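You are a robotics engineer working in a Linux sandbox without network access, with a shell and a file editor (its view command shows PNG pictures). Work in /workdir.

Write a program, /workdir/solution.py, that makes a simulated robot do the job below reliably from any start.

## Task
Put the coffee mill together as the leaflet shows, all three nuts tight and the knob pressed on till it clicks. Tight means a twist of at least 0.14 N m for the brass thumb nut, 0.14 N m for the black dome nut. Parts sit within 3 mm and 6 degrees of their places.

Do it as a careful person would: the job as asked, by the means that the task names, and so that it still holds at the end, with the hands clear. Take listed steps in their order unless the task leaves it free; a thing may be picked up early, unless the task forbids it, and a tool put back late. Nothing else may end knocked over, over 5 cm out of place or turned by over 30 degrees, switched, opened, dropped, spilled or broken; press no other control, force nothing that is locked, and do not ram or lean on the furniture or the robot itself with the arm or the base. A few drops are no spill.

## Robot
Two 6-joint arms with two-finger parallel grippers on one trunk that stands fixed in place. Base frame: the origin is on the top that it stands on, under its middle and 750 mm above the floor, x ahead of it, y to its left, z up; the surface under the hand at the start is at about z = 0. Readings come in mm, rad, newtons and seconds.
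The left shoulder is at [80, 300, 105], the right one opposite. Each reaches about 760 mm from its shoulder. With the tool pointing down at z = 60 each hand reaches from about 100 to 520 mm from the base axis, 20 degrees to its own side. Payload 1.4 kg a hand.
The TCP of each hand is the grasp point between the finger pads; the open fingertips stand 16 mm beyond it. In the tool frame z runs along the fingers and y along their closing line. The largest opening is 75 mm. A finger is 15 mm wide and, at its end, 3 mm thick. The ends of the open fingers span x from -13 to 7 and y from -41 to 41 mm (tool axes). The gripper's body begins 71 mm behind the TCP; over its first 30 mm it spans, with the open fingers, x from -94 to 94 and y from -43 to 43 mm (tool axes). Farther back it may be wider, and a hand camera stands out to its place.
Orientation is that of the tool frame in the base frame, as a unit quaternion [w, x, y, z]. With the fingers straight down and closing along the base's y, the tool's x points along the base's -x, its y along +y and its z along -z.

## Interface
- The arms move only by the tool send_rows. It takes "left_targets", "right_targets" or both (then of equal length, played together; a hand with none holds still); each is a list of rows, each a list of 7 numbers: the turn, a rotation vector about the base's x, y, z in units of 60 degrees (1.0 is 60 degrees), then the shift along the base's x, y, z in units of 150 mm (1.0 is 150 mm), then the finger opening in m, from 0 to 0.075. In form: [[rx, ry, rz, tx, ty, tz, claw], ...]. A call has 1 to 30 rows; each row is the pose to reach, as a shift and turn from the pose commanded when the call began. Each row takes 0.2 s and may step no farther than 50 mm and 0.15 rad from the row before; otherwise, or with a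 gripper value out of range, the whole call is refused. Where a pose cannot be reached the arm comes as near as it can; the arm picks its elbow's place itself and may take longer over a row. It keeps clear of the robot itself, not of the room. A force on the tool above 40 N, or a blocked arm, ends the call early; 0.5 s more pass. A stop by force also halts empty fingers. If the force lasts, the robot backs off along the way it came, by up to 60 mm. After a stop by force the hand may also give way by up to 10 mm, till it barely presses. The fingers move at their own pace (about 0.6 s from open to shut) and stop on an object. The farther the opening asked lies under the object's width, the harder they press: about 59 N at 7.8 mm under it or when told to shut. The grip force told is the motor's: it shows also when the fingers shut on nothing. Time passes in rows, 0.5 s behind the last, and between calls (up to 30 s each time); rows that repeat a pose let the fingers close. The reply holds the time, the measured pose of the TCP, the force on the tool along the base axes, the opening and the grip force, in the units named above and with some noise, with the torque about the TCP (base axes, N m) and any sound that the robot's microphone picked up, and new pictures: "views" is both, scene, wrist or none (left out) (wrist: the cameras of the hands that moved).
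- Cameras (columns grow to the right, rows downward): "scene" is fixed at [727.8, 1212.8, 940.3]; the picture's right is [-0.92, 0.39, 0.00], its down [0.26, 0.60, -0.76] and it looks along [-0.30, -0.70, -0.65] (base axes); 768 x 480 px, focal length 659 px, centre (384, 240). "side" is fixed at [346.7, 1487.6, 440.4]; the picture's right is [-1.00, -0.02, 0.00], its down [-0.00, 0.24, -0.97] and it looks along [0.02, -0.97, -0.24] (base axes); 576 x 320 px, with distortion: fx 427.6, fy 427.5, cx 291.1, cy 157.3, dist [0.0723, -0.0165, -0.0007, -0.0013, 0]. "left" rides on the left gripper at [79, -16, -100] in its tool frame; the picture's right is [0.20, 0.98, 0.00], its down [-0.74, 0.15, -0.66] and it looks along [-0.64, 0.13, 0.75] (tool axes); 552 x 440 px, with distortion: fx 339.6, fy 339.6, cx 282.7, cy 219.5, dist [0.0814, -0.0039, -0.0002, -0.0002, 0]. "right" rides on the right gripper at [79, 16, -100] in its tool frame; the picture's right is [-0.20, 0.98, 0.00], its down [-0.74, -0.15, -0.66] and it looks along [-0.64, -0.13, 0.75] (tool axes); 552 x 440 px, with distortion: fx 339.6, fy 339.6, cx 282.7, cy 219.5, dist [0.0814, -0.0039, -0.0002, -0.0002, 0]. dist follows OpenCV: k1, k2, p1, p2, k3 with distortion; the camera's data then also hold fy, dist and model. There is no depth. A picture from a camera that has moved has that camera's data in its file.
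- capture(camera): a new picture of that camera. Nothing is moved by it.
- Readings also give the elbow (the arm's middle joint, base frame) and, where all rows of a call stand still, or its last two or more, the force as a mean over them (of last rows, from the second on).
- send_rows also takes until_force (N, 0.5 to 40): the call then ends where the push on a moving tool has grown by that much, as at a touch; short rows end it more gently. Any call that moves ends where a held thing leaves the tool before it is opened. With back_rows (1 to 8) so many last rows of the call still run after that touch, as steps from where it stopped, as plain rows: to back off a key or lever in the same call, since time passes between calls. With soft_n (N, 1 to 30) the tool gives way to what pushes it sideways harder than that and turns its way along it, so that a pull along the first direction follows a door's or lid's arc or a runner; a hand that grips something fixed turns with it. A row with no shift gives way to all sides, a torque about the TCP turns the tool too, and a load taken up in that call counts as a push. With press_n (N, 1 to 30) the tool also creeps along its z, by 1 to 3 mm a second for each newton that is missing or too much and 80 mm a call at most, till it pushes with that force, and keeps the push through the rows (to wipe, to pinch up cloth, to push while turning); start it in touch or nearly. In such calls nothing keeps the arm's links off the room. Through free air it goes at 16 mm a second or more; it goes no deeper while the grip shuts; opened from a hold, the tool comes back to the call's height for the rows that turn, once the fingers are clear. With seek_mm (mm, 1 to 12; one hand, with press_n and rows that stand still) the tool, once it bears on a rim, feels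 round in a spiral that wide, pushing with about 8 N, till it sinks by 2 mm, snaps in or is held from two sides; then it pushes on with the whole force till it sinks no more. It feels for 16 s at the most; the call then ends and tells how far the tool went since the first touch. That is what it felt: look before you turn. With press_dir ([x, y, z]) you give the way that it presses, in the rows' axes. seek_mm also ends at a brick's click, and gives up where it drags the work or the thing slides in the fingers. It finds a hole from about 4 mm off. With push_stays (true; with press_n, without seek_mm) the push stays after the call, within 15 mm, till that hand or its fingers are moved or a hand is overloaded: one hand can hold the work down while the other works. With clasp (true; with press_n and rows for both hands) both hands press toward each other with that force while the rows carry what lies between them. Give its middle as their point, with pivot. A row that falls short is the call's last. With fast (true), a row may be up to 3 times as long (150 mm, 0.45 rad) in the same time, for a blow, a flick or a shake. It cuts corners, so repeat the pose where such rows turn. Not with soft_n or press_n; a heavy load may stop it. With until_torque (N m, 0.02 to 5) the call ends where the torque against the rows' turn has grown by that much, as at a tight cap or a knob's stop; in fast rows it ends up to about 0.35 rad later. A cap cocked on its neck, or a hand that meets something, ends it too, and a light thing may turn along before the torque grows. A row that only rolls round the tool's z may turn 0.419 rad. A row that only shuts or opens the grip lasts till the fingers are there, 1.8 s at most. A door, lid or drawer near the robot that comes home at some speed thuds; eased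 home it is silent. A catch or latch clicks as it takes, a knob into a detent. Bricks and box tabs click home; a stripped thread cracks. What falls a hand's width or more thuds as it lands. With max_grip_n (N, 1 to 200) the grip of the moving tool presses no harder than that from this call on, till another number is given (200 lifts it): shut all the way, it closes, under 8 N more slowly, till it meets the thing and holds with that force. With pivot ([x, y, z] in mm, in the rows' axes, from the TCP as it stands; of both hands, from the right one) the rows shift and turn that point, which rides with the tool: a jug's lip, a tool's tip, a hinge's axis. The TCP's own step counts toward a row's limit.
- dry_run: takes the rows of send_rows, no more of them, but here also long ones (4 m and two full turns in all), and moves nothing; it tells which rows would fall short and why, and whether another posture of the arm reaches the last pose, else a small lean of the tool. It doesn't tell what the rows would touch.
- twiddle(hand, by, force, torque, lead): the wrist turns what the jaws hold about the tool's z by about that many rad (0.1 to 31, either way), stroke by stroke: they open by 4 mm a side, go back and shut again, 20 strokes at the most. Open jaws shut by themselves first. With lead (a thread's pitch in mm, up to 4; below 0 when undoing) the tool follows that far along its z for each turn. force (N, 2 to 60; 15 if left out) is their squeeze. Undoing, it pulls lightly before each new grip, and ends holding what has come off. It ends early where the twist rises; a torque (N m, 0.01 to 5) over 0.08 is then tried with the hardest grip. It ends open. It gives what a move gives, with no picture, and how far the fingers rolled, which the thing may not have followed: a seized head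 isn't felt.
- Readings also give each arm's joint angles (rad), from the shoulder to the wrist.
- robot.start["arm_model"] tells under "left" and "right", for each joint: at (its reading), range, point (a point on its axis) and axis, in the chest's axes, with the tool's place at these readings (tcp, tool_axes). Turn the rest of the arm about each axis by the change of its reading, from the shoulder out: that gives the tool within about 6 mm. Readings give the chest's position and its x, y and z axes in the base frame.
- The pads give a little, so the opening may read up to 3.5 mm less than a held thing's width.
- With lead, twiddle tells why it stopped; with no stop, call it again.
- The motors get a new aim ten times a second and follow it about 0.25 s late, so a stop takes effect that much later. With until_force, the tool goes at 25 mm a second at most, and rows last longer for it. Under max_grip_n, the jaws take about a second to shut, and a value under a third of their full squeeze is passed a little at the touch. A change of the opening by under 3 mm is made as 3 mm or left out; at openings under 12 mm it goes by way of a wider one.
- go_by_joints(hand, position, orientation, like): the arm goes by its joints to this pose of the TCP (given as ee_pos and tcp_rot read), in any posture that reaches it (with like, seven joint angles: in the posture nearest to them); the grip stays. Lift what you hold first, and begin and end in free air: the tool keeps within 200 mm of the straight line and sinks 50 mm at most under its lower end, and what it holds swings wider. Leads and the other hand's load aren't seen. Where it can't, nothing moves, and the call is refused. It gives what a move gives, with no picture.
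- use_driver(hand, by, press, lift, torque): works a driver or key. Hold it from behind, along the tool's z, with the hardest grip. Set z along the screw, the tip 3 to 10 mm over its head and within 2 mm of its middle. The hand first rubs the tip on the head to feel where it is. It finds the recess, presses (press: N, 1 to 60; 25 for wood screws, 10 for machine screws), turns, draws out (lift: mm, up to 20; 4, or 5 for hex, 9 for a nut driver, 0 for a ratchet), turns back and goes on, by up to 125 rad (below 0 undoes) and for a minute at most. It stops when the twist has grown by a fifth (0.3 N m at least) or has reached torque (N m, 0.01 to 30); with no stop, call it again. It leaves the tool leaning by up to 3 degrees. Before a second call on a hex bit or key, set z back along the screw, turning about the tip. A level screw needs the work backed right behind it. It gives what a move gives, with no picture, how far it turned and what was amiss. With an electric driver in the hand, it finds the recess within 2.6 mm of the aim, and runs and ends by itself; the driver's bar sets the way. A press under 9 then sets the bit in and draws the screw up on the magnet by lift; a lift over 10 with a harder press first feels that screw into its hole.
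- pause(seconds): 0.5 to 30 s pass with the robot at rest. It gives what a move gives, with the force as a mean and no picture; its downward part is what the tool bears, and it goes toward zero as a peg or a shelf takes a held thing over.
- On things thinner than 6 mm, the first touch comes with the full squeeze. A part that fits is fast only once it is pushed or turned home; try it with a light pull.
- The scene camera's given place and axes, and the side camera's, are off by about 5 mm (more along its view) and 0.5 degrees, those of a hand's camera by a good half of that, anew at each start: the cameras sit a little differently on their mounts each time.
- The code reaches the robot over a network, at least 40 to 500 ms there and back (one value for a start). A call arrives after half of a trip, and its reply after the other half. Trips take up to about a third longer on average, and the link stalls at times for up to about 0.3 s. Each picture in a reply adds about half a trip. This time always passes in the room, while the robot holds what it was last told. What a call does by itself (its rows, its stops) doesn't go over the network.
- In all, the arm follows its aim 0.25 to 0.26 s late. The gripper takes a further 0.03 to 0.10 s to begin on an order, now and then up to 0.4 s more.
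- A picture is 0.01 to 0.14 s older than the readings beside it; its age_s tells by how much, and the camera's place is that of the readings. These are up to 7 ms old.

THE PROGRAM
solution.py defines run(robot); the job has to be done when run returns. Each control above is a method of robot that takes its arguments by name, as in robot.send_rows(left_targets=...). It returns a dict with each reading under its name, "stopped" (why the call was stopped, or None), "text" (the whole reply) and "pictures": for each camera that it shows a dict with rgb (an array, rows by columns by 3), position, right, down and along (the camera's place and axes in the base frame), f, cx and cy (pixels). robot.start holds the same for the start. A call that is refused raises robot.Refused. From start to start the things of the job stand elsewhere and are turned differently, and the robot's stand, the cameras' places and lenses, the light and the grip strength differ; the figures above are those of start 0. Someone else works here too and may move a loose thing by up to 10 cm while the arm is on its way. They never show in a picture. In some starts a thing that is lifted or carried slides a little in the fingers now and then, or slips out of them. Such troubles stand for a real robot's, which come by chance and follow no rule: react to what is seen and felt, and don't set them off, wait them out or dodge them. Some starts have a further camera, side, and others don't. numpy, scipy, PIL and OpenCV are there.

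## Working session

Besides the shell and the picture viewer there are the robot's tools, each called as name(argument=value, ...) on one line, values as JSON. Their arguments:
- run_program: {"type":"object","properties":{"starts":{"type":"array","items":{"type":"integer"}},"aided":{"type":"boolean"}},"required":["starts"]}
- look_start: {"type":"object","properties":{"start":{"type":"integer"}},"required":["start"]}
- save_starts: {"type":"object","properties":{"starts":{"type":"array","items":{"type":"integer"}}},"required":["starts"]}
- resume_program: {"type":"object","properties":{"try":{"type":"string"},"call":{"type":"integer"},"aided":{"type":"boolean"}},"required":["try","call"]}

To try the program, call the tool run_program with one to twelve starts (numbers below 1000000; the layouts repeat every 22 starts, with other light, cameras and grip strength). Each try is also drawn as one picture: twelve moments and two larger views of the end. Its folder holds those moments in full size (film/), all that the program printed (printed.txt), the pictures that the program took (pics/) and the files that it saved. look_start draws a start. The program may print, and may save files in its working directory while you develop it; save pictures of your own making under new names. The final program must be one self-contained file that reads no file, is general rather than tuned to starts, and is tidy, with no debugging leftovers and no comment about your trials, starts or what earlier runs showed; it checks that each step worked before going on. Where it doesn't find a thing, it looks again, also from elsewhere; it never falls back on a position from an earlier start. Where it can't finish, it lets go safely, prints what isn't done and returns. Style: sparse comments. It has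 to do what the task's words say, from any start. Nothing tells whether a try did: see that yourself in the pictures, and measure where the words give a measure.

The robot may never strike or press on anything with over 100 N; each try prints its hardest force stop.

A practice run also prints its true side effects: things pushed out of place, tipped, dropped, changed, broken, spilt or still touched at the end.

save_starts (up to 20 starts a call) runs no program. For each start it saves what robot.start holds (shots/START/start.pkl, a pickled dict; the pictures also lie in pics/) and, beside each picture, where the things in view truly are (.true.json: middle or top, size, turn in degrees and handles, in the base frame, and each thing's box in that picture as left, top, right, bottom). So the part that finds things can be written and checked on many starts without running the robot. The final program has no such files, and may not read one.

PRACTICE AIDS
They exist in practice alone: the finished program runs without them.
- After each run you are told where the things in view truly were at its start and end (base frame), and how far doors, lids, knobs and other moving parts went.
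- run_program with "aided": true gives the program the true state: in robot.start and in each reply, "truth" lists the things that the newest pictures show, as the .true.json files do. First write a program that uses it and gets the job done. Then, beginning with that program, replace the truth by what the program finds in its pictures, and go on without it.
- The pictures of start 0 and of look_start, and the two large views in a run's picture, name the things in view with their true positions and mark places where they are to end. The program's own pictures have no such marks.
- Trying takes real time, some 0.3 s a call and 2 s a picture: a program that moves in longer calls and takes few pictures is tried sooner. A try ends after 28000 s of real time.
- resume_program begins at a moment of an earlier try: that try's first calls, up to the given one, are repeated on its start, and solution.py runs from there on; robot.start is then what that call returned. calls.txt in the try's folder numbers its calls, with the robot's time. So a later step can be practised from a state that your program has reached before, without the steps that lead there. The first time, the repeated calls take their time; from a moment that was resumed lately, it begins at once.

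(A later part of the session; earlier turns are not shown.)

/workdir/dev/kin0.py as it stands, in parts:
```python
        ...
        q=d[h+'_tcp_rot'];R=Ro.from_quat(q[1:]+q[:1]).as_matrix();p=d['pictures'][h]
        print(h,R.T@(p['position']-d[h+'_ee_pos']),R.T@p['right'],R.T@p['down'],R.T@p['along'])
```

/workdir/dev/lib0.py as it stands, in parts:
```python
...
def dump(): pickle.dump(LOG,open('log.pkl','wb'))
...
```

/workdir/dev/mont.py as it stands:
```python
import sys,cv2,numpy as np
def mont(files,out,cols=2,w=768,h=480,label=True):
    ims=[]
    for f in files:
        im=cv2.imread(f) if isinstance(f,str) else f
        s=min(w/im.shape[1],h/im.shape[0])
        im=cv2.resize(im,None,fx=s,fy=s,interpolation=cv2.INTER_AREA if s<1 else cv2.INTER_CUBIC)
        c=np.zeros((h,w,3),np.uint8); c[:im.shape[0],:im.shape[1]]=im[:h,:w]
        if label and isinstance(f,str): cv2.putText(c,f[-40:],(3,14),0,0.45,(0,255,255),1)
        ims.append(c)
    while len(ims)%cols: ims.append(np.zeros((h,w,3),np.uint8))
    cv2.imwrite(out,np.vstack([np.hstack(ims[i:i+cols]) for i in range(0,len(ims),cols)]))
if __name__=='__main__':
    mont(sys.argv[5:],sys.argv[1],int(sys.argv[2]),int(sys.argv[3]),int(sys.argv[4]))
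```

View /workdir/view/a.png

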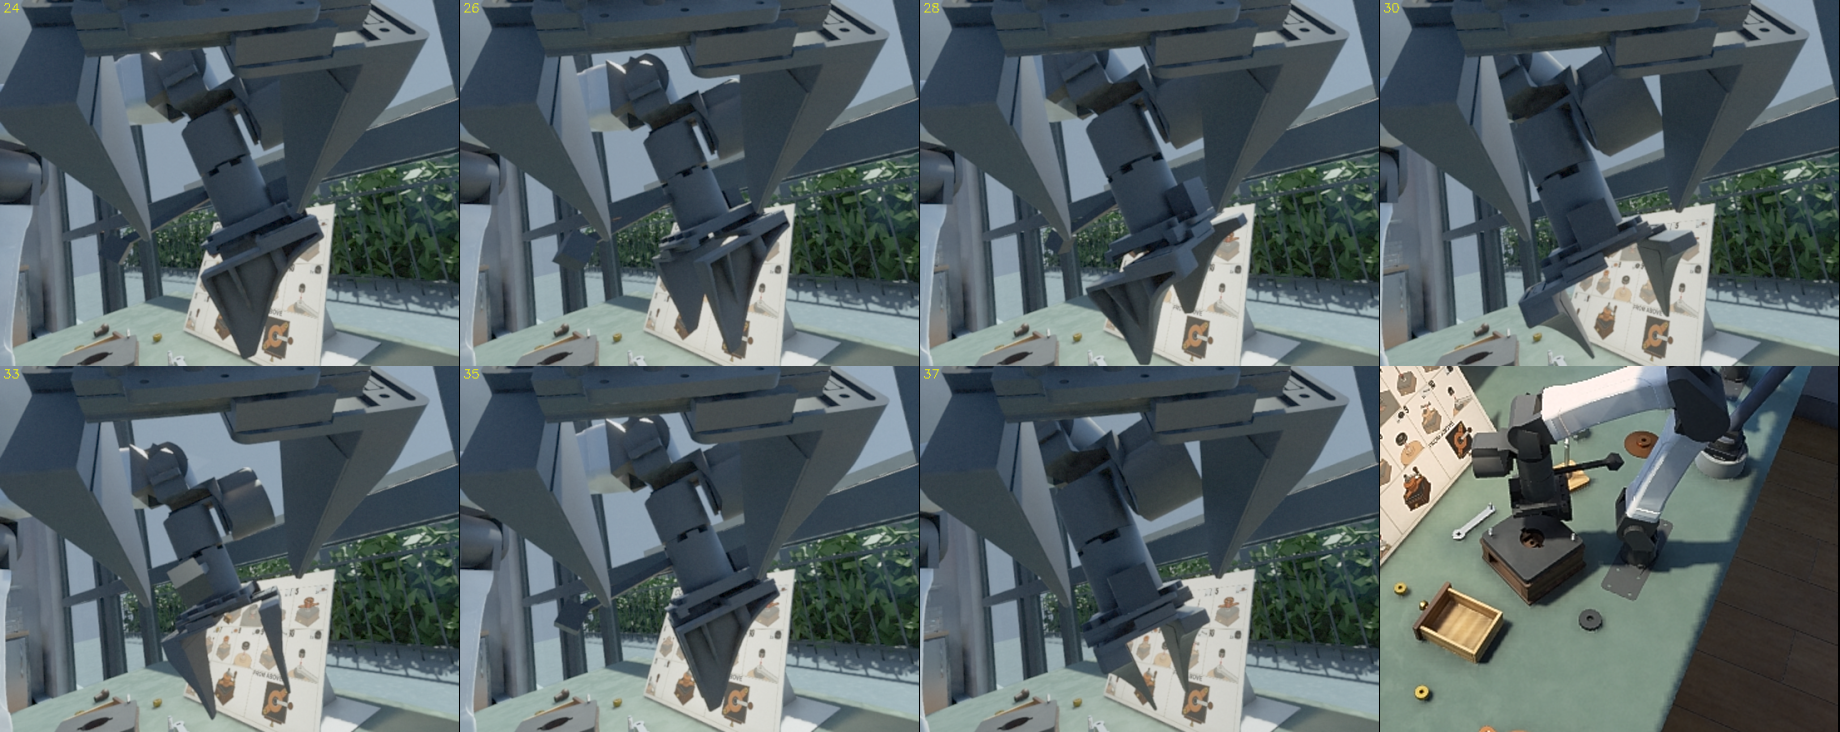

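```bash
cd /workdir; mkdir -p src
cat > src/10_geom.py <<'E'
"""Assemble the coffee mill: find the parts by their outlines, then fit them in the leaflet's order."""
import itertools
import math

import cv2
import numpy as np
from scipy import ndimage
from scipy.spatial import ConvexHull
from scipy.spatial.transform import Rotation

# ---------------------------------------------------------------- geometry (mm, rad)

PI = math.pi
DEG = PI / 180
UP = np.array([0.0, 0.0, 1.0])


def vec(*v):
    return np.array(v, float)


def norm(v):
    return math.sqrt(np.dot(v, v))


def unit(v):
    return v / (np.linalg.norm(v, axis=-1, keepdims=True) + 1e-12)


def wrap(a, period=2 * PI):
    return (a + period / 2) % period - period / 2


def skew(v):
    return np.array([[0, -v[2], v[1]], [v[2], 0, -v[0]], [-v[1], v[0], 0.0]])


def rot(w):
    a = norm(w)
    if a < 1e-9:
        return np.eye(3) + skew(w)
    k = skew(np.asarray(w) / a)
    return np.eye(3) + math.sin(a) * k + (1 - math.cos(a)) * k @ k


def rotvec(R):
    v = vec(R[2, 1] - R[1, 2], R[0, 2] - R[2, 0], R[1, 0] - R[0, 1]) / 2
    s, c = norm(v), (R[0, 0] + R[1, 1] + R[2, 2] - 1) / 2
    if c < -0.99:
        return Rotation.from_matrix(R[:3, :3]).as_rotvec()
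    return v if s < 1e-9 else v * (math.atan2(s, c) / s)


def rx(a):
    c, s = math.cos(a), math.sin(a)
    return np.array([[1, 0, 0], [0, c, -s], [0, s, c]])


def ry(a):
    c, s = math.cos(a), math.sin(a)
    return np.array([[c, 0, s], [0, 1, 0], [-s, 0, c]])


def rz(a):
    c, s = math.cos(a), math.sin(a)
    return np.array([[c, -s, 0], [s, c, 0], [0, 0, 1]])


def pose(p=(0, 0, 0), R=None):
    T = np.eye(4)
    T[:3, 3] = p
    if R is not None:
        T[:3, :3] = R
    return T


def flat(x, y, yaw=0.0, z=0.0):
    return pose((x, y, z), rz(yaw))


def inv(T):
    return pose(-T[:3, :3].T @ T[:3, 3], T[:3, :3].T)


def apply(T, P):
    return np.asarray(P, float) @ T[:3, :3].T + T[:3, 3]


def shifted(T, d):
    return pose(T[:3, 3] + d, T[:3, :3])


def turned(T, w, about):
    R = rot(w)
    return pose(about + R @ (T[:3, 3] - about), R @ T[:3, :3])


def step(T, d):
    """T moved by the twist d = (shift, turn), given in its own axes."""
    return T @ pose(d[:3], rot(d[3:]))


def twist(A, B):
    """The twist that takes pose A to pose B."""
    R = A[:3, :3].T
    return np.concatenate([R @ (B[:3, 3] - A[:3, 3]), rotvec(R @ B[:3, :3])])


def adjoint(T):
    A = np.zeros((6, 6))
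    A[:3, :3] = A[3:, 3:] = T[:3, :3]
    A[:3, 3:] = skew(T[:3, 3]) @ T[:3, :3]
    return A


def yaw_of(T):
    return math.atan2(T[1, 0] - T[0, 1], T[0, 0] + T[1, 1])


def tilt_of(T):
    return math.acos(min(1.0, max(-1.0, T[2, 2])))


def spread(mm, deg):
    return np.diag(np.concatenate([np.broadcast_to(mm, 3), np.broadcast_to(deg, 3) * DEG]) ** 2)


E
cat > src/20_solids.py <<'E'
# ---------------------------------------------------------------- solids

def polygon_distance(poly, Q):
    d2, inside = np.full(len(Q), np.inf), np.zeros(len(Q), bool)
    for a, b in zip(poly, np.roll(poly, -1, 0)):
        e, w = b - a, Q - a
        t = np.clip(w @ e / (e @ e + 1e-12), 0, 1)
        d2 = np.minimum(d2, (w[:, 0] - t * e[0]) ** 2 + (w[:, 1] - t * e[1]) ** 2)
        if e[1]:
            inside ^= ((a[1] > Q[:, 1]) != (b[1] > Q[:, 1])) & (w[:, 0] < w[:, 1] * e[0] / e[1])
    return np.sqrt(d2) * np.where(inside, -1, 1)


def circle(r, n=24, x=0.0, y=0.0, phase=0.0):
    a = phase + np.arange(n) * 2 * PI / n
    return np.stack([x + r * np.cos(a), y + r * np.sin(a)], 1)


def rounded(hx, hy, r, n=4):
    return np.array([(sx * (hx - r) + r * math.cos(a), sy * (hy - r) + r * math.sin(a))
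                     for k, (sx, sy) in enumerate([(1, 1), (-1, 1), (-1, -1), (1, -1)])
                     for a in np.linspace(k * PI / 2, (k + 1) * PI / 2, n + 1)])


class Piece:
    """A stack of rings: a prism or a turned form, added to a solid or cut from it."""

    def __init__(self, rings, distance, cut, frame):
        self.rings, self.local_distance, self.cut = rings, distance, cut
        self.frame = np.eye(4) if frame is None else frame

    def distance(self, P):
        return self.local_distance(apply(inv(self.frame), P))

    def edges(self):
        """Rows of: start, end and the normals of the two faces that meet there."""
        A = self.rings
        B = np.roll(A, -1, 1)
        N = unit(np.cross(B[:-1] - A[1:], B[1:] - A[:-1]))
        cap = np.broadcast_to(UP, (1,) + N.shape[1:])
        around = np.stack([A, B, np.concatenate([-cap, N]), np.concatenate([N, cap])], 2)
        along = np.stack([A[:-1], A[1:], np.roll(N, 1, 1), N], 2)
        E = np.concatenate([around.reshape(-1, 4, 3), along.reshape(-1, 4, 3)]) @ self.frame[:3, :3].T
        E[:, :2] += self.frame[:3, 3]
        E[:, 2:] *= -1 if self.cut else 1
        return E


def prism(poly, z0, z1, cut=False, frame=None):
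    poly = np.asarray(poly, float)

    def distance(P):
        a, b = polygon_distance(poly, P[:, :2]), np.maximum(z0 - P[:, 2], P[:, 2] - z1)
        return np.minimum(np.maximum(a, b), 0) + np.hypot(np.maximum(a, 0), np.maximum(b, 0))
    return Piece(np.array([np.c_[poly, np.full(len(poly), z)] for z in (z0, z1)]), distance, cut, frame)


def box(x0, x1, y0, y1, z0, z1, cut=False, frame=None):
    return prism([(x0, y0), (x1, y0), (x1, y1), (x0, y1)], z0, z1, cut, frame)


def lathe(profile, cut=False, frame=None, n=40):
    profile = np.asarray(profile, float)
    section = np.vstack([profile, profile[::-1] * [-1, 1]])
    rings = np.array([np.c_[circle(r, n), np.full(n, z)] for r, z in profile])
    return Piece(rings, lambda P: polygon_distance(section, np.c_[np.hypot(P[:, 0], P[:, 1]), P[:, 2]]), cut, frame)


def rod(r, z0, z1, cut=False, frame=None, n=24):
    return lathe([(r, z0), (r, z1)], cut, frame, n)


class Solid:
    """Pieces combined in order, with points along its edges and a table of distances to it."""

    def __init__(self, pieces, spacing=1.2, cell=1.0, turns=1):
        self.pieces, self.spacing, self.cell, self.turns = pieces, spacing, cell, turns
        corners = np.vstack([apply(p.frame, p.rings.reshape(-1, 3)) for p in pieces if not p.cut])
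        self.lo, self.hi = corners.min(0), corners.max(0)
        self.middle = (self.lo + self.hi) / 2
        self.radius = np.linalg.norm(corners - self.middle, axis=1).max()
        self.hull = corners[ConvexHull(corners).vertices]
        E = np.vstack([p.edges() for p in pieces])
        length = np.linalg.norm(E[:, 1] - E[:, 0], axis=1)
        count = np.ceil(length / spacing).astype(int)
        row = np.repeat(np.arange(len(E)), count)
        t = np.concatenate([(np.arange(n) + 0.5) / n for n in count if n])
        P = E[row, 0] + (E[row, 1] - E[row, 0]) * t[:, None]
        T, N1, N2 = unit(E[row, 1] - E[row, 0]), E[row, 2], E[row, 3]
        keep = self.on_edge(P, T, N1, N2)
        self.source = row[keep], t[keep]
        self.P, self.T, self.N1, self.N2 = P[keep], T[keep], N1[keep], N2[keep]
        self.length = (length / np.maximum(count, 1))[row[keep]]
        self.sharp = np.sum(self.N1 * self.N2, 1) < math.cos(38 * DEG)
        self.table = None

    def exact(self, P):
        d = np.full(len(P), np.inf)
        for p in self.pieces:
            d = np.maximum(d, -p.distance(P)) if p.cut else np.minimum(d, p.distance(P))
        return d

    def on_edge(self, P, T, N1, N2):
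        """Drops points that are buried, cut away or lie in a flat face of the whole."""
        S = np.cross(T, N1)
        angles = (np.arange(8) + 0.5) * PI / 4
        filled = sum(self.exact(P + 0.25 * (N1 * math.cos(a) + S * math.sin(a))) < 0 for a in angles)
        smooth = np.sum(N1 * N2, 1) > math.cos(38 * DEG)
        return (filled > 0) & (filled < 8) & (smooth | (filled != 4))

    def distance(self, P):
        if self.table is None:
            self.origin = self.lo - 6
            axes = [np.arange(a, b + 6 + self.cell, self.cell) for a, b in zip(self.origin, self.hi)]
            grid = np.stack(np.meshgrid(*axes, indexing="ij"), -1)
            self.table = self.exact(grid.reshape(-1, 3)).reshape(grid.shape[:3]).astype(np.float32)
        at = (P - self.origin) / self.cell
        near = np.clip(at, 0, np.array(self.table.shape) - 1)
        d = ndimage.map_coordinates(self.table, near.T, order=1)
        return np.where(d > 0, np.hypot(d, np.linalg.norm(at - near, axis=1) * self.cell), d)

    def hides(self, P, eye, grow=-0.3):
        """Which of the points P are hidden from the eye by this solid (all in its own axes)."""
        way = eye - P
        far = np.linalg.norm(way, axis=1)
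        way = way / far[:, None]
        with np.errstate(divide="ignore", invalid="ignore"):
            a, b = (self.lo - 1 - max(grow, 0) - P) / way, (self.hi + 1 + max(grow, 0) - P) / way
        s = np.maximum(np.minimum(a, b).max(1), 0.0)
        end = np.minimum(np.maximum(a, b).min(1), far)
        hidden, live = np.zeros(len(P), bool), np.flatnonzero(s < end)
        while len(live):
            d = self.distance(P[live] + way[live] * s[live, None]) - grow
            hidden[live[d < 0]] = True
            s[live] += np.maximum(d, self.cell * 0.8)
            live = live[(d >= 0) & (s[live] < end[live])]
        return hidden

    def outline(self, eye):
        """Indices of the edge points that show from the eye, and whether each bounds a face."""
        way = unit(eye - self.P)
        a, b = np.sum(way * self.N1, 1), np.sum(way * self.N2, 1)
        rim = (a > 0) != (b > 0)
        k = np.flatnonzero(rim | (self.sharp & (a > 0) & (b > 0)))
        k = k[~self.hides(self.P[k], eye)]
        return k, rim[k]


E
cat > src/30_vision.py <<'E'
# ---------------------------------------------------------------- pictures

class Picture:
    def __init__(self, data):
        self.rgb = np.ascontiguousarray(data["rgb"])
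        self.size = self.rgb.shape[1::-1]
        self.focal = vec(data["f"], data.get("fy", data["f"]))
        self.centre = vec(data["cx"], data["cy"])
        self.dist = np.array(data.get("dist", np.zeros(5)), float)
        u, _, v = np.linalg.svd(np.array([data["right"], data["down"], data["along"]], float).T)
        self.given = pose(data["position"], u @ v)
        self.tone = cv2.GaussianBlur(np.log(self.rgb.astype(np.float32) + 24), (0, 0), 0.6)
        self.maps = {}

    def project(self, P):
        x = P[..., :2] / np.maximum(P[..., 2:], 1.0)
        r2 = np.minimum(np.sum(x * x, -1, keepdims=True), 2.0)
        return x * (1 + r2 * (self.dist[0] + r2 * self.dist[1])) * self.focal + self.centre

    def rays(self, uv):
        x = y = (np.asarray(uv, float) - self.centre) / self.focal
        for _ in range(4):
            r2 = np.sum(x * x, -1, keepdims=True)
            x = y / (1 + r2 * (self.dist[0] + r2 * self.dist[1]))
        return unit(np.concatenate([x, np.ones_like(x[..., :1])], -1))

    def within(self, uv, margin=3):
        return np.all((uv > margin) & (uv < np.array(self.size) - 1 - margin), -1)

    def sample(self, image, uv):
        grid = uv.reshape(len(uv), -1, 2).astype(np.float32)
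        out = cv2.remap(image, grid, None, cv2.INTER_LINEAR, borderMode=cv2.BORDER_REPLICATE)
        return out.reshape(uv.shape[:-1] + image.shape[2:])

    def edge_maps(self, slack):
        """For each of 12 directions, how near each pixel is to an edge of that direction."""
        if 0 not in self.maps:
            gx, gy = (cv2.Sobel(self.tone, -1, i, 1 - i, scale=1 / 8) for i in (1, 0))
            xx, yy, xy = (cv2.GaussianBlur((a * b).mean(2), (0, 0), 0.6) for a, b in ((gx, gx), (gy, gy), (gx, gy)))
            power, angle = np.hypot(xx - yy, 2 * xy), 0.5 * np.arctan2(2 * xy, xx - yy)
            crest = np.minimum(power / (cv2.dilate(power, np.ones((3, 3))) + 1e-9), 1)
            strength = power / (power + FAINT ** 2) * crest
            self.maps[0] = [(strength * np.exp(-(wrap(angle - k * PI / 12, PI) / 0.27) ** 2)).astype(np.float32)
                            for k in range(12)]
        if slack not in self.maps:
            disc = cv2.getStructuringElement(cv2.MORPH_ELLIPSE, (2 * slack + 1,) * 2)
            near = np.array([cv2.GaussianBlur(cv2.dilate(m, disc), (0, 0), 0.4 + 0.5 * slack) for m in self.maps[0]])
            self.maps[slack] = near - 0.8 * near.mean(0)
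        return self.maps[slack]


FAINT = 0.018


class Outline:
    """The visible edge points of a solid that lies at pose T in a picture's camera axes."""

    def __init__(self, pic, solid, T, screens=(), most=500):
        k, rim = solid.outline(inv(T)[:3, 3])
        self.pic, self.P, self.T = pic, solid.P[k], solid.T[k]
        uv, _, scale = self.place(T)
        weight = solid.length[k] * scale * np.where(rim, 1.0, 0.6)
        self.whole = weight.sum()
        C = apply(T, self.P)
        keep = np.flatnonzero(pic.within(uv) & (C[:, 2] > 20) & (scale > 0.15 * pic.focal[0] / C[:, 2]))
        for other, at, grow in screens:
            back = inv(at)
            keep = keep[~other.hides(apply(back, C[keep]), back[:3, 3], grow)]
        skip = max(1, -(-len(keep) // most))
        keep = keep[::skip]
        self.index, self.P, self.T, self.weight = k[keep], self.P[keep], self.T[keep], weight[keep] * skip
        self.shown = self.weight.sum()

    def place(self, T):
        C = apply(T, self.P)
        uv = self.pic.project(C)
        along = (self.pic.project(C + 0.1 * self.T @ T[:3, :3].T) - uv) * 10
        return uv, unit(along)[:, ::-1] * [1, -1], np.linalg.norm(along, axis=1)

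    def slide(self, T, reach, slack):
        """How well the outline meets edges for every shift of up to `reach` pixels."""
        uv, normal, _ = self.place(T)
        maps = self.pic.edge_maps(slack)
        bins = np.round(np.arctan2(normal[:, 1], normal[:, 0]) * 12 / PI).astype(int) % 12
        n, (w, h) = 2 * reach + 1, self.pic.size
        score = np.zeros((n, n), np.float32)
        for (u, v), b, weight in zip(np.round(uv).astype(int) - reach, bins, self.weight):
            u0, v0, u1, v1 = max(u, 0), max(v, 0), min(u + n, w), min(v + n, h)
            if u1 > u0 and v1 > v0:
                score[v0 - v:v1 - v, u0 - u:u1 - u] += maps[b, v0:v1, u0:u1] * np.float32(weight)
        return score / max(self.shown, 1e-6)

    def edges_near(self, uv, normal, reach):
        """Offsets and strengths of the edges that cross each point's normal."""
        s = np.arange(-reach - 1, reach + 1.01, 0.5)
        side = normal[:, ::-1] * [1, -1]
        lines = [self.pic.sample(self.pic.tone, (uv + side * t)[:, None] + normal[:, None] * s[:, None])
                 for t in (-1.5, 0, 1.5)]
        line = sum(lines) / 3
        g = np.sqrt(np.mean((line[:, 2:] - line[:, :-2]) ** 2, 2))
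        askew = np.sqrt(np.mean((lines[2] - lines[0]) ** 2, 2))[:, 2:-2] / 3
        a, b, c = g[:, :-2], g[:, 1:-1], g[:, 2:]
        peak = (b >= a) & (b > c)
        offset = s[2:-2] + 0.25 * (a - c) / np.minimum(a - 2 * b + c, -1e-9) * peak
        return offset, peak * b ** 2 / (b ** 2 + FAINT ** 2) * np.exp(-(askew / (0.45 * b + 0.004)) ** 2)

    def equations(self, T, width):
        """Jacobian, offsets and weights of the points against their best edges."""
        uv, normal, _ = self.place(T)
        offset, strength = self.edges_near(uv, normal, math.ceil(2.5 * width))
        liking = strength * np.exp(-0.5 * (offset / width) ** 2)
        best = liking.argmax(1)[:, None]
        offset, liking = (np.take_along_axis(a, best, 1)[:, 0] for a in (offset, liking))
        C = apply(T, self.P)
        g = np.stack([np.sum((self.pic.project(C + 0.05 * a) - uv) * normal, 1) * 20 for a in T[:3, :3].T], 1)
        return np.hstack([g, np.cross(self.P, g)]), offset, liking


class Fit:
    """A solid's pose in camera axes, refined on the edges from a start pose under a prior."""

    def __init__(self, pic, solid, start, prior, cov, screens=(), widths=(4, 2.5, 1.5, 1.0)):
        self.T, self.score, self.shown, self.part, self.info = start, 0.0, 0.0, 0.0, np.zeros((6, 6))
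        stiff = np.linalg.inv(cov)
        for n, width in enumerate(widths):
            if n % 2 == 0:
                self.outline = line = Outline(pic, solid, self.T, screens)
                if len(line.P) < 6:
                    return
            for _ in range(3):
                J, offset, liking = line.equations(self.T, width)
                w = line.weight * liking / (liking + 0.15) / (12 * (0.4 * width) ** 2)
                self.info, pull = J.T @ (J * w[:, None]), J.T @ (w * offset)
                d = np.linalg.solve(self.info + stiff, pull + stiff @ twist(self.T, prior))
                self.T, self.pull = step(self.T, d), pull - self.info @ d
        self.score = float(line.weight @ liking / line.shown)
        self.shown, self.part = line.shown, min(1.0, line.shown / line.whole)
        d = twist(prior, self.T)
        self.surprise = float(d @ stiff @ d)


def peaks(score, count, apart=3):
    top = score >= cv2.dilate(score, np.ones((2 * apart + 1,) * 2))
    v, u = np.nonzero(top)
    order = np.argsort(-score[v, u])[:count]
    return [(score[v[i], u[i]], vec(u[i], v[i]) - len(score) // 2) for i in order]


E
cat > dev/build.py <<'E'
import glob,sys
def source(extra=''):
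    return ''.join(open(f).read() for f in sorted(glob.glob('/workdir/src/*.py')))+extra
if __name__=='__main__':
    open('/workdir/solution.py','w').write(source(''.join(open(f).read() for f in sys.argv[1:])))
E
cat > dev/S.py <<'E'
import glob as _g,pickle,time,sys,os
for _f in sorted(_g.glob('/workdir/src/*.py')): exec(compile(open(_f).read(),_f,'exec'))
np.set_printoptions(precision=2,suppress=True,linewidth=200)
from mont import mont
def draw(pic,items,zoom=2,crop=None,gamma=.7,flip=True,label=None):
    im=(255*(pic.rgb[:,:,::-1]/255.)**gamma).astype('uint8');pts=[]
    for solid,T,*scr in items:
        o=Outline(pic,solid,T,scr[0] if scr else (),most=2000);pts.append(o.place(T)[0])
    P=np.vstack(pts) if pts else np.zeros((0,2))
    if crop is None: crop=(0,0,*pic.size)
    elif isinstance(crop,int):
        if not len(P): return np.zeros((50,50,3),'uint8')
        lo=np.maximum(P.min(0)-crop,0).astype(int);hi=(P.max(0)+crop).astype(int);crop=(*lo,*hi)
    im=im[crop[1]:crop[3],crop[0]:crop[2]]
    if zoom>20: zoom=zoom/max(im.shape[:2])
    im=cv2.resize(im,None,fx=zoom,fy=zoom,interpolation=cv2.INTER_CUBIC)
    for k,p in enumerate(pts):
        for u,v in (p-crop[:2]+.5)*zoom-.5: cv2.circle(im,(int(round(u)),int(round(v))),0,[(0,0,255),(0,255,0),(255,0,255),(0,255,255),(255,255,0)][k%5],-1)
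    im=im[::-1,::-1].copy() if flip else im
    if label: cv2.putText(im,str(label),(3,14),0,.5,(0,255,255),1)
    return im
def rectify(pic,T,o,a,b,ra,rb,s=4,grid=10,gamma=.7):
    A,B=np.meshgrid(np.arange(ra[0],ra[1],1/s),np.arange(rb[1],rb[0],-1/s))
    uv=pic.project(apply(T,vec(*o)+A[...,None]*vec(*a)+B[...,None]*vec(*b))).astype(np.float32)
    im=cv2.remap((255*(pic.rgb[:,:,::-1]/255.)**gamma).astype('uint8'),uv,None,cv2.INTER_CUBIC)
    for x in range(int(np.ceil(ra[0]/grid))*grid,int(ra[1]),grid):
        for y in range(int(np.ceil(rb[0]/grid))*grid,int(rb[1])+1,grid):
            cv2.drawMarker(im,(int((x-ra[0])*s),int((rb[1]-y)*s)),(0,0,255) if x and y else (0,255,0),0,3)
        if x%(2*grid)==0: cv2.putText(im,str(x),(int((x-ra[0])*s)-8,im.shape[0]-3),0,.33,(0,255,255))
    for y in range(int(np.ceil(rb[0]/grid))*grid,int(rb[1])+1,grid): cv2.putText(im,str(y),(0,int((rb[1]-y)*s)+3),0,.33,(0,255,255))
    return im
def coarse(pic,solid,T,cov,screens=(),reach=45,n=4,rolls=(0,)):
    c=apply(T,solid.middle);uv=pic.project(c);c0=[]
    for a in rolls:
        T1=turned(T,unit(c)*a,c);o=Outline(pic,solid,T1,screens,200)
        for s,d in peaks(o.slide(T1,reach,2),n):
            c0.append((s,turned(T1,np.cross(unit(c),pic.rays(uv+d)),np.zeros(3))))
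    c0.sort(key=lambda x:-x[0])
    return max((Fit(pic,solid,T1,T1,cov,screens) for s,T1 in c0[:n]),key=lambda f:f.score)
E
cat > dev/m1.py <<'E'
from S import *
L=pickle.load(open('../runs/008_start11/log.pkl','rb'))
body=Solid([prism(rounded(66,66,8),69,79),lathe([(21.5,69),(21.5,79)],True),box(-27.5,27.5,-4.5,4.5,69,79,True),rod(3,79,93,frame=flat(52,52)),rod(3,79,93,frame=flat(-52,-52)),box(-69,69,-69,69,0,69)],2,1.5)
B=flat(225,406,158*DEG);ims=[]
for i in (50,54,56,62,64,78):
    pic=Picture(L[i]['r']['pictures']['left']);T=inv(pic.given)@B
    t=time.time();f=coarse(pic,body,T,spread(5,4),rolls=(-.05,0,.05));print(i,f.score,time.time()-t,twist(pic.given,B@inv(f.T))*[1,1,1,57,57,57])
    ims.append(draw(pic,[(body,f.T)],1.2,(0,0,552,340),label=i))
mont(ims,'../view/a.png',3,660,408)
E
cd dev; python3 m1.py
```

```text
50 0.38296015753254453 0.7769956588745117 [-1.12  0.78  4.51  2.91  2.54  2.75]
54 0.3222658345556254 0.15293025970458984 [-4.04  2.53  1.65  4.64  4.74  4.01]
56 0.4249171054576539 0.1323564052581787 [ 5.49  4.94  6.76  6.91 -0.08 -0.36]
62 0.7249968822965942 0.14572882652282715 [ -7.69   1.42 -10.1   -0.27   4.08   2.06]
64 0.48717638882624614 0.14578986167907715 [12.07  3.31 -4.79  1.87 -0.22  0.55]
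78 0.6603215546510675 0.15114831924438477 [ 8.22  4.17  1.19 -2.52 -2.95 -1.35]
```

View /workdir/view/a.png

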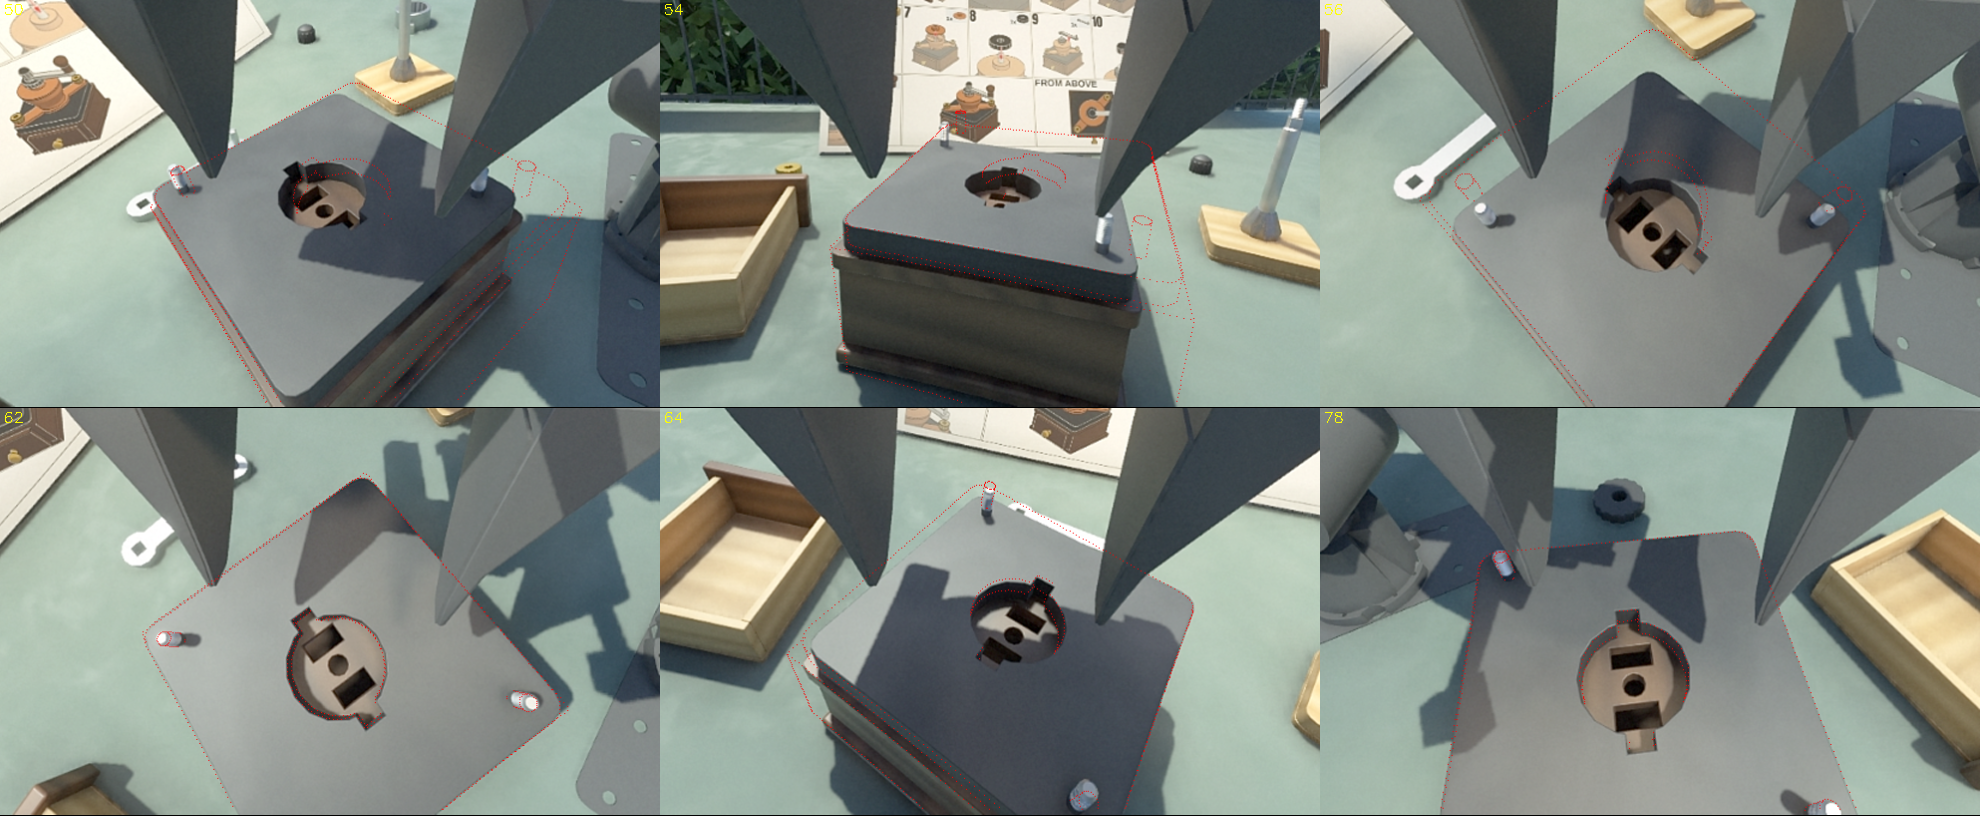

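```bash
cd /workdir; python3 - <<'E'
s=open('src/20_solids.py').read()
s=s.replace("""        keep = self.on_edge(P, T, N1, N2)
""","""        a, b = self.facing(P, T, N1), self.facing(P, T, N2)
        keep, N1, N2 = a * b != 0, N1 * a[:, None], N2 * b[:, None]
""")
i=s.index("    def on_edge");j=s.index("    def distance(self, P):\n        if self.table")
s=s[:i]+'''    def facing(self, P, T, N):
        """+1 or -1 where a face with normal N or -N ends at the edge point, else 0."""
        S = np.cross(T, N)
        return np.sign(sum(k * (self.exact(P + 0.6 * s * S - 0.2 * k * N) < 0) for s in (1, -1) for k in (1, -1)))

'''+s[j:]
s=s.replace("        E[:, 2:] *= -1 if self.cut else 1\n","")
open('src/20_solids.py','w').write(s)
E
cat >> dev/S.py <<'E'
def boot(pic,solid,T,screens=(),n=30,mm=9,deg=3,seed=0,reach=60):
    rng=np.random.default_rng(seed);c=apply(T,solid.middle);uv=pic.project(c);c0=[]
    for k in range(n):
        T1=turned(T,rng.normal(size=3)*deg*DEG*(k>0),c);T1=shifted(T1,unit(c)*rng.normal()*mm*(k>0));o=Outline(pic,solid,T1,screens,200)
        if len(o.P)<6: continue
        for s,d in peaks(o.slide(T1,reach,3),2):
            c0.append((s,turned(T1,np.cross(unit(c),pic.rays(uv+d)),np.zeros(3))))
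    c0.sort(key=lambda x:-x[0])
    return max((Fit(pic,solid,T1,T1,spread(8,5),screens,(6,4,2.5,1.5,1)) for s,T1 in c0[:6]),key=lambda f:f.score)
def dims_fit(make,D,free,views,cov,iters=4,widths=None,sd=2.):
    """views: dicts with pic,T,prior,screens. Refines D[free] and the poses together."""
    for it in range(iters):
        width=widths[it] if widths else max(1,3*.6**it)
        sol=make(D);E0=np.vstack([p.edges() for p in sol.pieces_for(D)]) if hasattr(sol,'pieces_for') else np.vstack([p.edges() for p in sol.pieces])
        row,t=sol.source;pts=lambda E:E[row,0]+(E[row,1]-E[row,0])*t[:,None]
        dP=np.stack([(pts(np.vstack([p.edges() for p in make({**D,k:D[k]+.01},True)]))-pts(E0))/.01 for k in free],2)
        n=len(free);Hh=np.eye(n)/sd**2;b=np.zeros(n);keep=[]
        for v in views:
            c=v.get('cov',cov);f=Fit(v['pic'],sol,v['T'],v['prior'],c,v.get('screens',()),(width*1.5,width));v['T']=f.T;v['score']=f.score;v['fit']=f
            if f.shown==0: continue
            o=f.outline;J,off,lk=o.equations(f.T,width);w=o.weight*lk/(lk+.15)/(12*(.4*width)**2)
            K=np.einsum('ij,ijk->ik',J[:,:3],dP[o.index]);st=np.linalg.inv(c)
            A=np.linalg.inv(J.T@(J*w[:,None])+st);Bm=J.T@(K*w[:,None]);g=J.T@(w*off)+st@twist(f.T,v['prior'])
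            Hh+=K.T@(K*w[:,None])-Bm.T@A@Bm;b+=K.T@(w*off)-Bm.T@A@g
        d=np.linalg.solve(Hh,b);s=np.sqrt(np.diag(np.linalg.inv(Hh)))
        for k,x in zip(free,d): D[k]+=x
    print(' '.join('%s=%.2f(%.2f)'%(k,D[k],x) for k,x in zip(free,s)));print('scores',np.array([v['score'] for v in views]))
    return make(D)
E
cat > dev/m2.py <<'E'
from S import *
L=pickle.load(open('../runs/008_start11/log.pkl','rb'))
D=dict(h=66,r=8,z0=69,z1=79,pr=22,nx=28,ny=4.7,s=52,sr=3,sz=93,br=4.5,w0=8,w1=17,wy=8)
def make(D,raw=False):
    g=type('o',(),D)
    P=[prism(rounded(g.h,g.h,g.r),g.z0,g.z1),box(-65,65,-65,65,0,g.z0),lathe([(g.pr,g.z0),(g.pr,g.z1)],True),box(-g.nx,g.nx,-g.ny,g.ny,g.z0,g.z1,True),rod(g.sr,g.z1,g.sz,frame=flat(g.s,g.s)),rod(g.sr,g.z1,g.sz,frame=flat(-g.s,-g.s)),
       rod(g.br,55,g.z0,True),box(g.w0,g.w1,-g.wy,g.wy,55,g.z0,True),box(-g.w1,-g.w0,-g.wy,g.wy,55,g.z0,True)]
    if raw: return P
    s=Solid(P,2,1.5);k=s.P[:,2]>68
    for a in('P','T','N1','N2','length','sharp'): setattr(s,a,getattr(s,a)[k])
    s.source=tuple(x[k] for x in s.source);return s
body=make(D)
B=flat(225,406,158*DEG);V=[]
for i,e in enumerate(L):
  if e['tag']=='S coffee mill body':
    pic=Picture(e['r']['pictures']['left']);f=boot(pic,body,inv(pic.given)@B);V.append(dict(i=i,pic=pic,T=f.T,prior=f.T))
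body=dims_fit(make,D,[k for k in D if k not in('s','z1')],V,spread(8,5),5)
for v in V: print(v['i'],'%.2f'%v['score'],twist(v['pic'].given,B@inv(v['T']))*[1,1,1,57,57,57])
pickle.dump({v['i']:v['T'] for v in V},open('m2.pkl','wb'))
v={v['i']:v for v in V}
ims=[draw(v[i]['pic'],[(body,v[i]['T'])],1.1,(60,0,500,300),label=i) for i in(50,54,56,64)]
ims+=[rectify(v[54]['pic'],v[54]['T'],(70,0,0),(0,1,0),(0,0,1),(-80,80),(-10,100),3),rectify(v[54]['pic'],v[54]['T'],(67,0,0),(0,1,0),(0,0,1),(-80,80),(-10,100),3),rectify(v[62]['pic'],v[62]['T'],(0,0,79),(1,0,0),(0,1,0),(-35,35),(-27,27),6,5),rectify(v[62]['pic'],v[62]['T'],(0,0,D['z0']),(1,0,0),(0,1,0),(-35,35),(-27,27),6,5)]
mont(ims,'../view/a.png',4,484,330)
E
cd dev; time python3 m2.py
```

```text
h=66.09(0.03) r=8.11(0.09) z0=67.45(2.00) pr=22.18(0.02) nx=28.13(0.04) ny=5.16(0.04) sr=2.99(0.02) sz=95.24(0.07) br=4.70(2.00) w0=7.72(2.00) w1=17.07(2.00) wy=8.67(2.00)
scores [0.54 0.75 0.4  0.8  0.77 0.81 0.8  0.77 0.78 0.78 0.81 0.79 0.79 0.73 0.77 0.77]
50 0.54 [  3.83   6.56 -13.07   3.16  -0.63   0.67]
52 0.75 [ -6.82   2.54 -14.59   1.83   2.6    1.99]
54 0.40 [ -7.52   7.69 -12.38   3.43   2.48   2.97]
56 0.80 [ -7.07   3.38 -13.35   1.71   3.     2.18]
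58 0.77 [ -1.78   1.12 -17.6    1.1    2.02   2.59]
60 0.81 [ -4.51   0.77 -14.94   0.58   2.78   2.36]
62 0.80 [ -6.03   1.15 -10.65  -0.35   3.68   1.93]
64 0.77 [  3.54  -4.26 -12.29  -1.16   2.17   2.84]
66 0.78 [ 0.17 -6.39 -9.09 -2.38  2.8   2.44]
68 0.78 [-0.16 -6.29 -7.99 -3.62  2.07  0.72]
70 0.81 [10.02  2.64 -1.13 -3.21 -0.65  0.52]
72 0.79 [ 7.33  0.41 -3.11 -3.26 -0.9  -1.11]
74 0.79 [ 7.04  1.19 -2.24 -2.92 -1.47 -1.2 ]
76 0.73 [ 3.99  1.7  -5.99 -2.52 -1.3  -2.42]
78 0.77 [ 5.51  5.38  1.04 -2.25 -2.19 -0.99]
80 0.77 [ 3.19  6.94 -3.65 -0.85 -2.38 -2.24]
real	0m11.486s
user	0m15.979s
sys	0m0.778s
```

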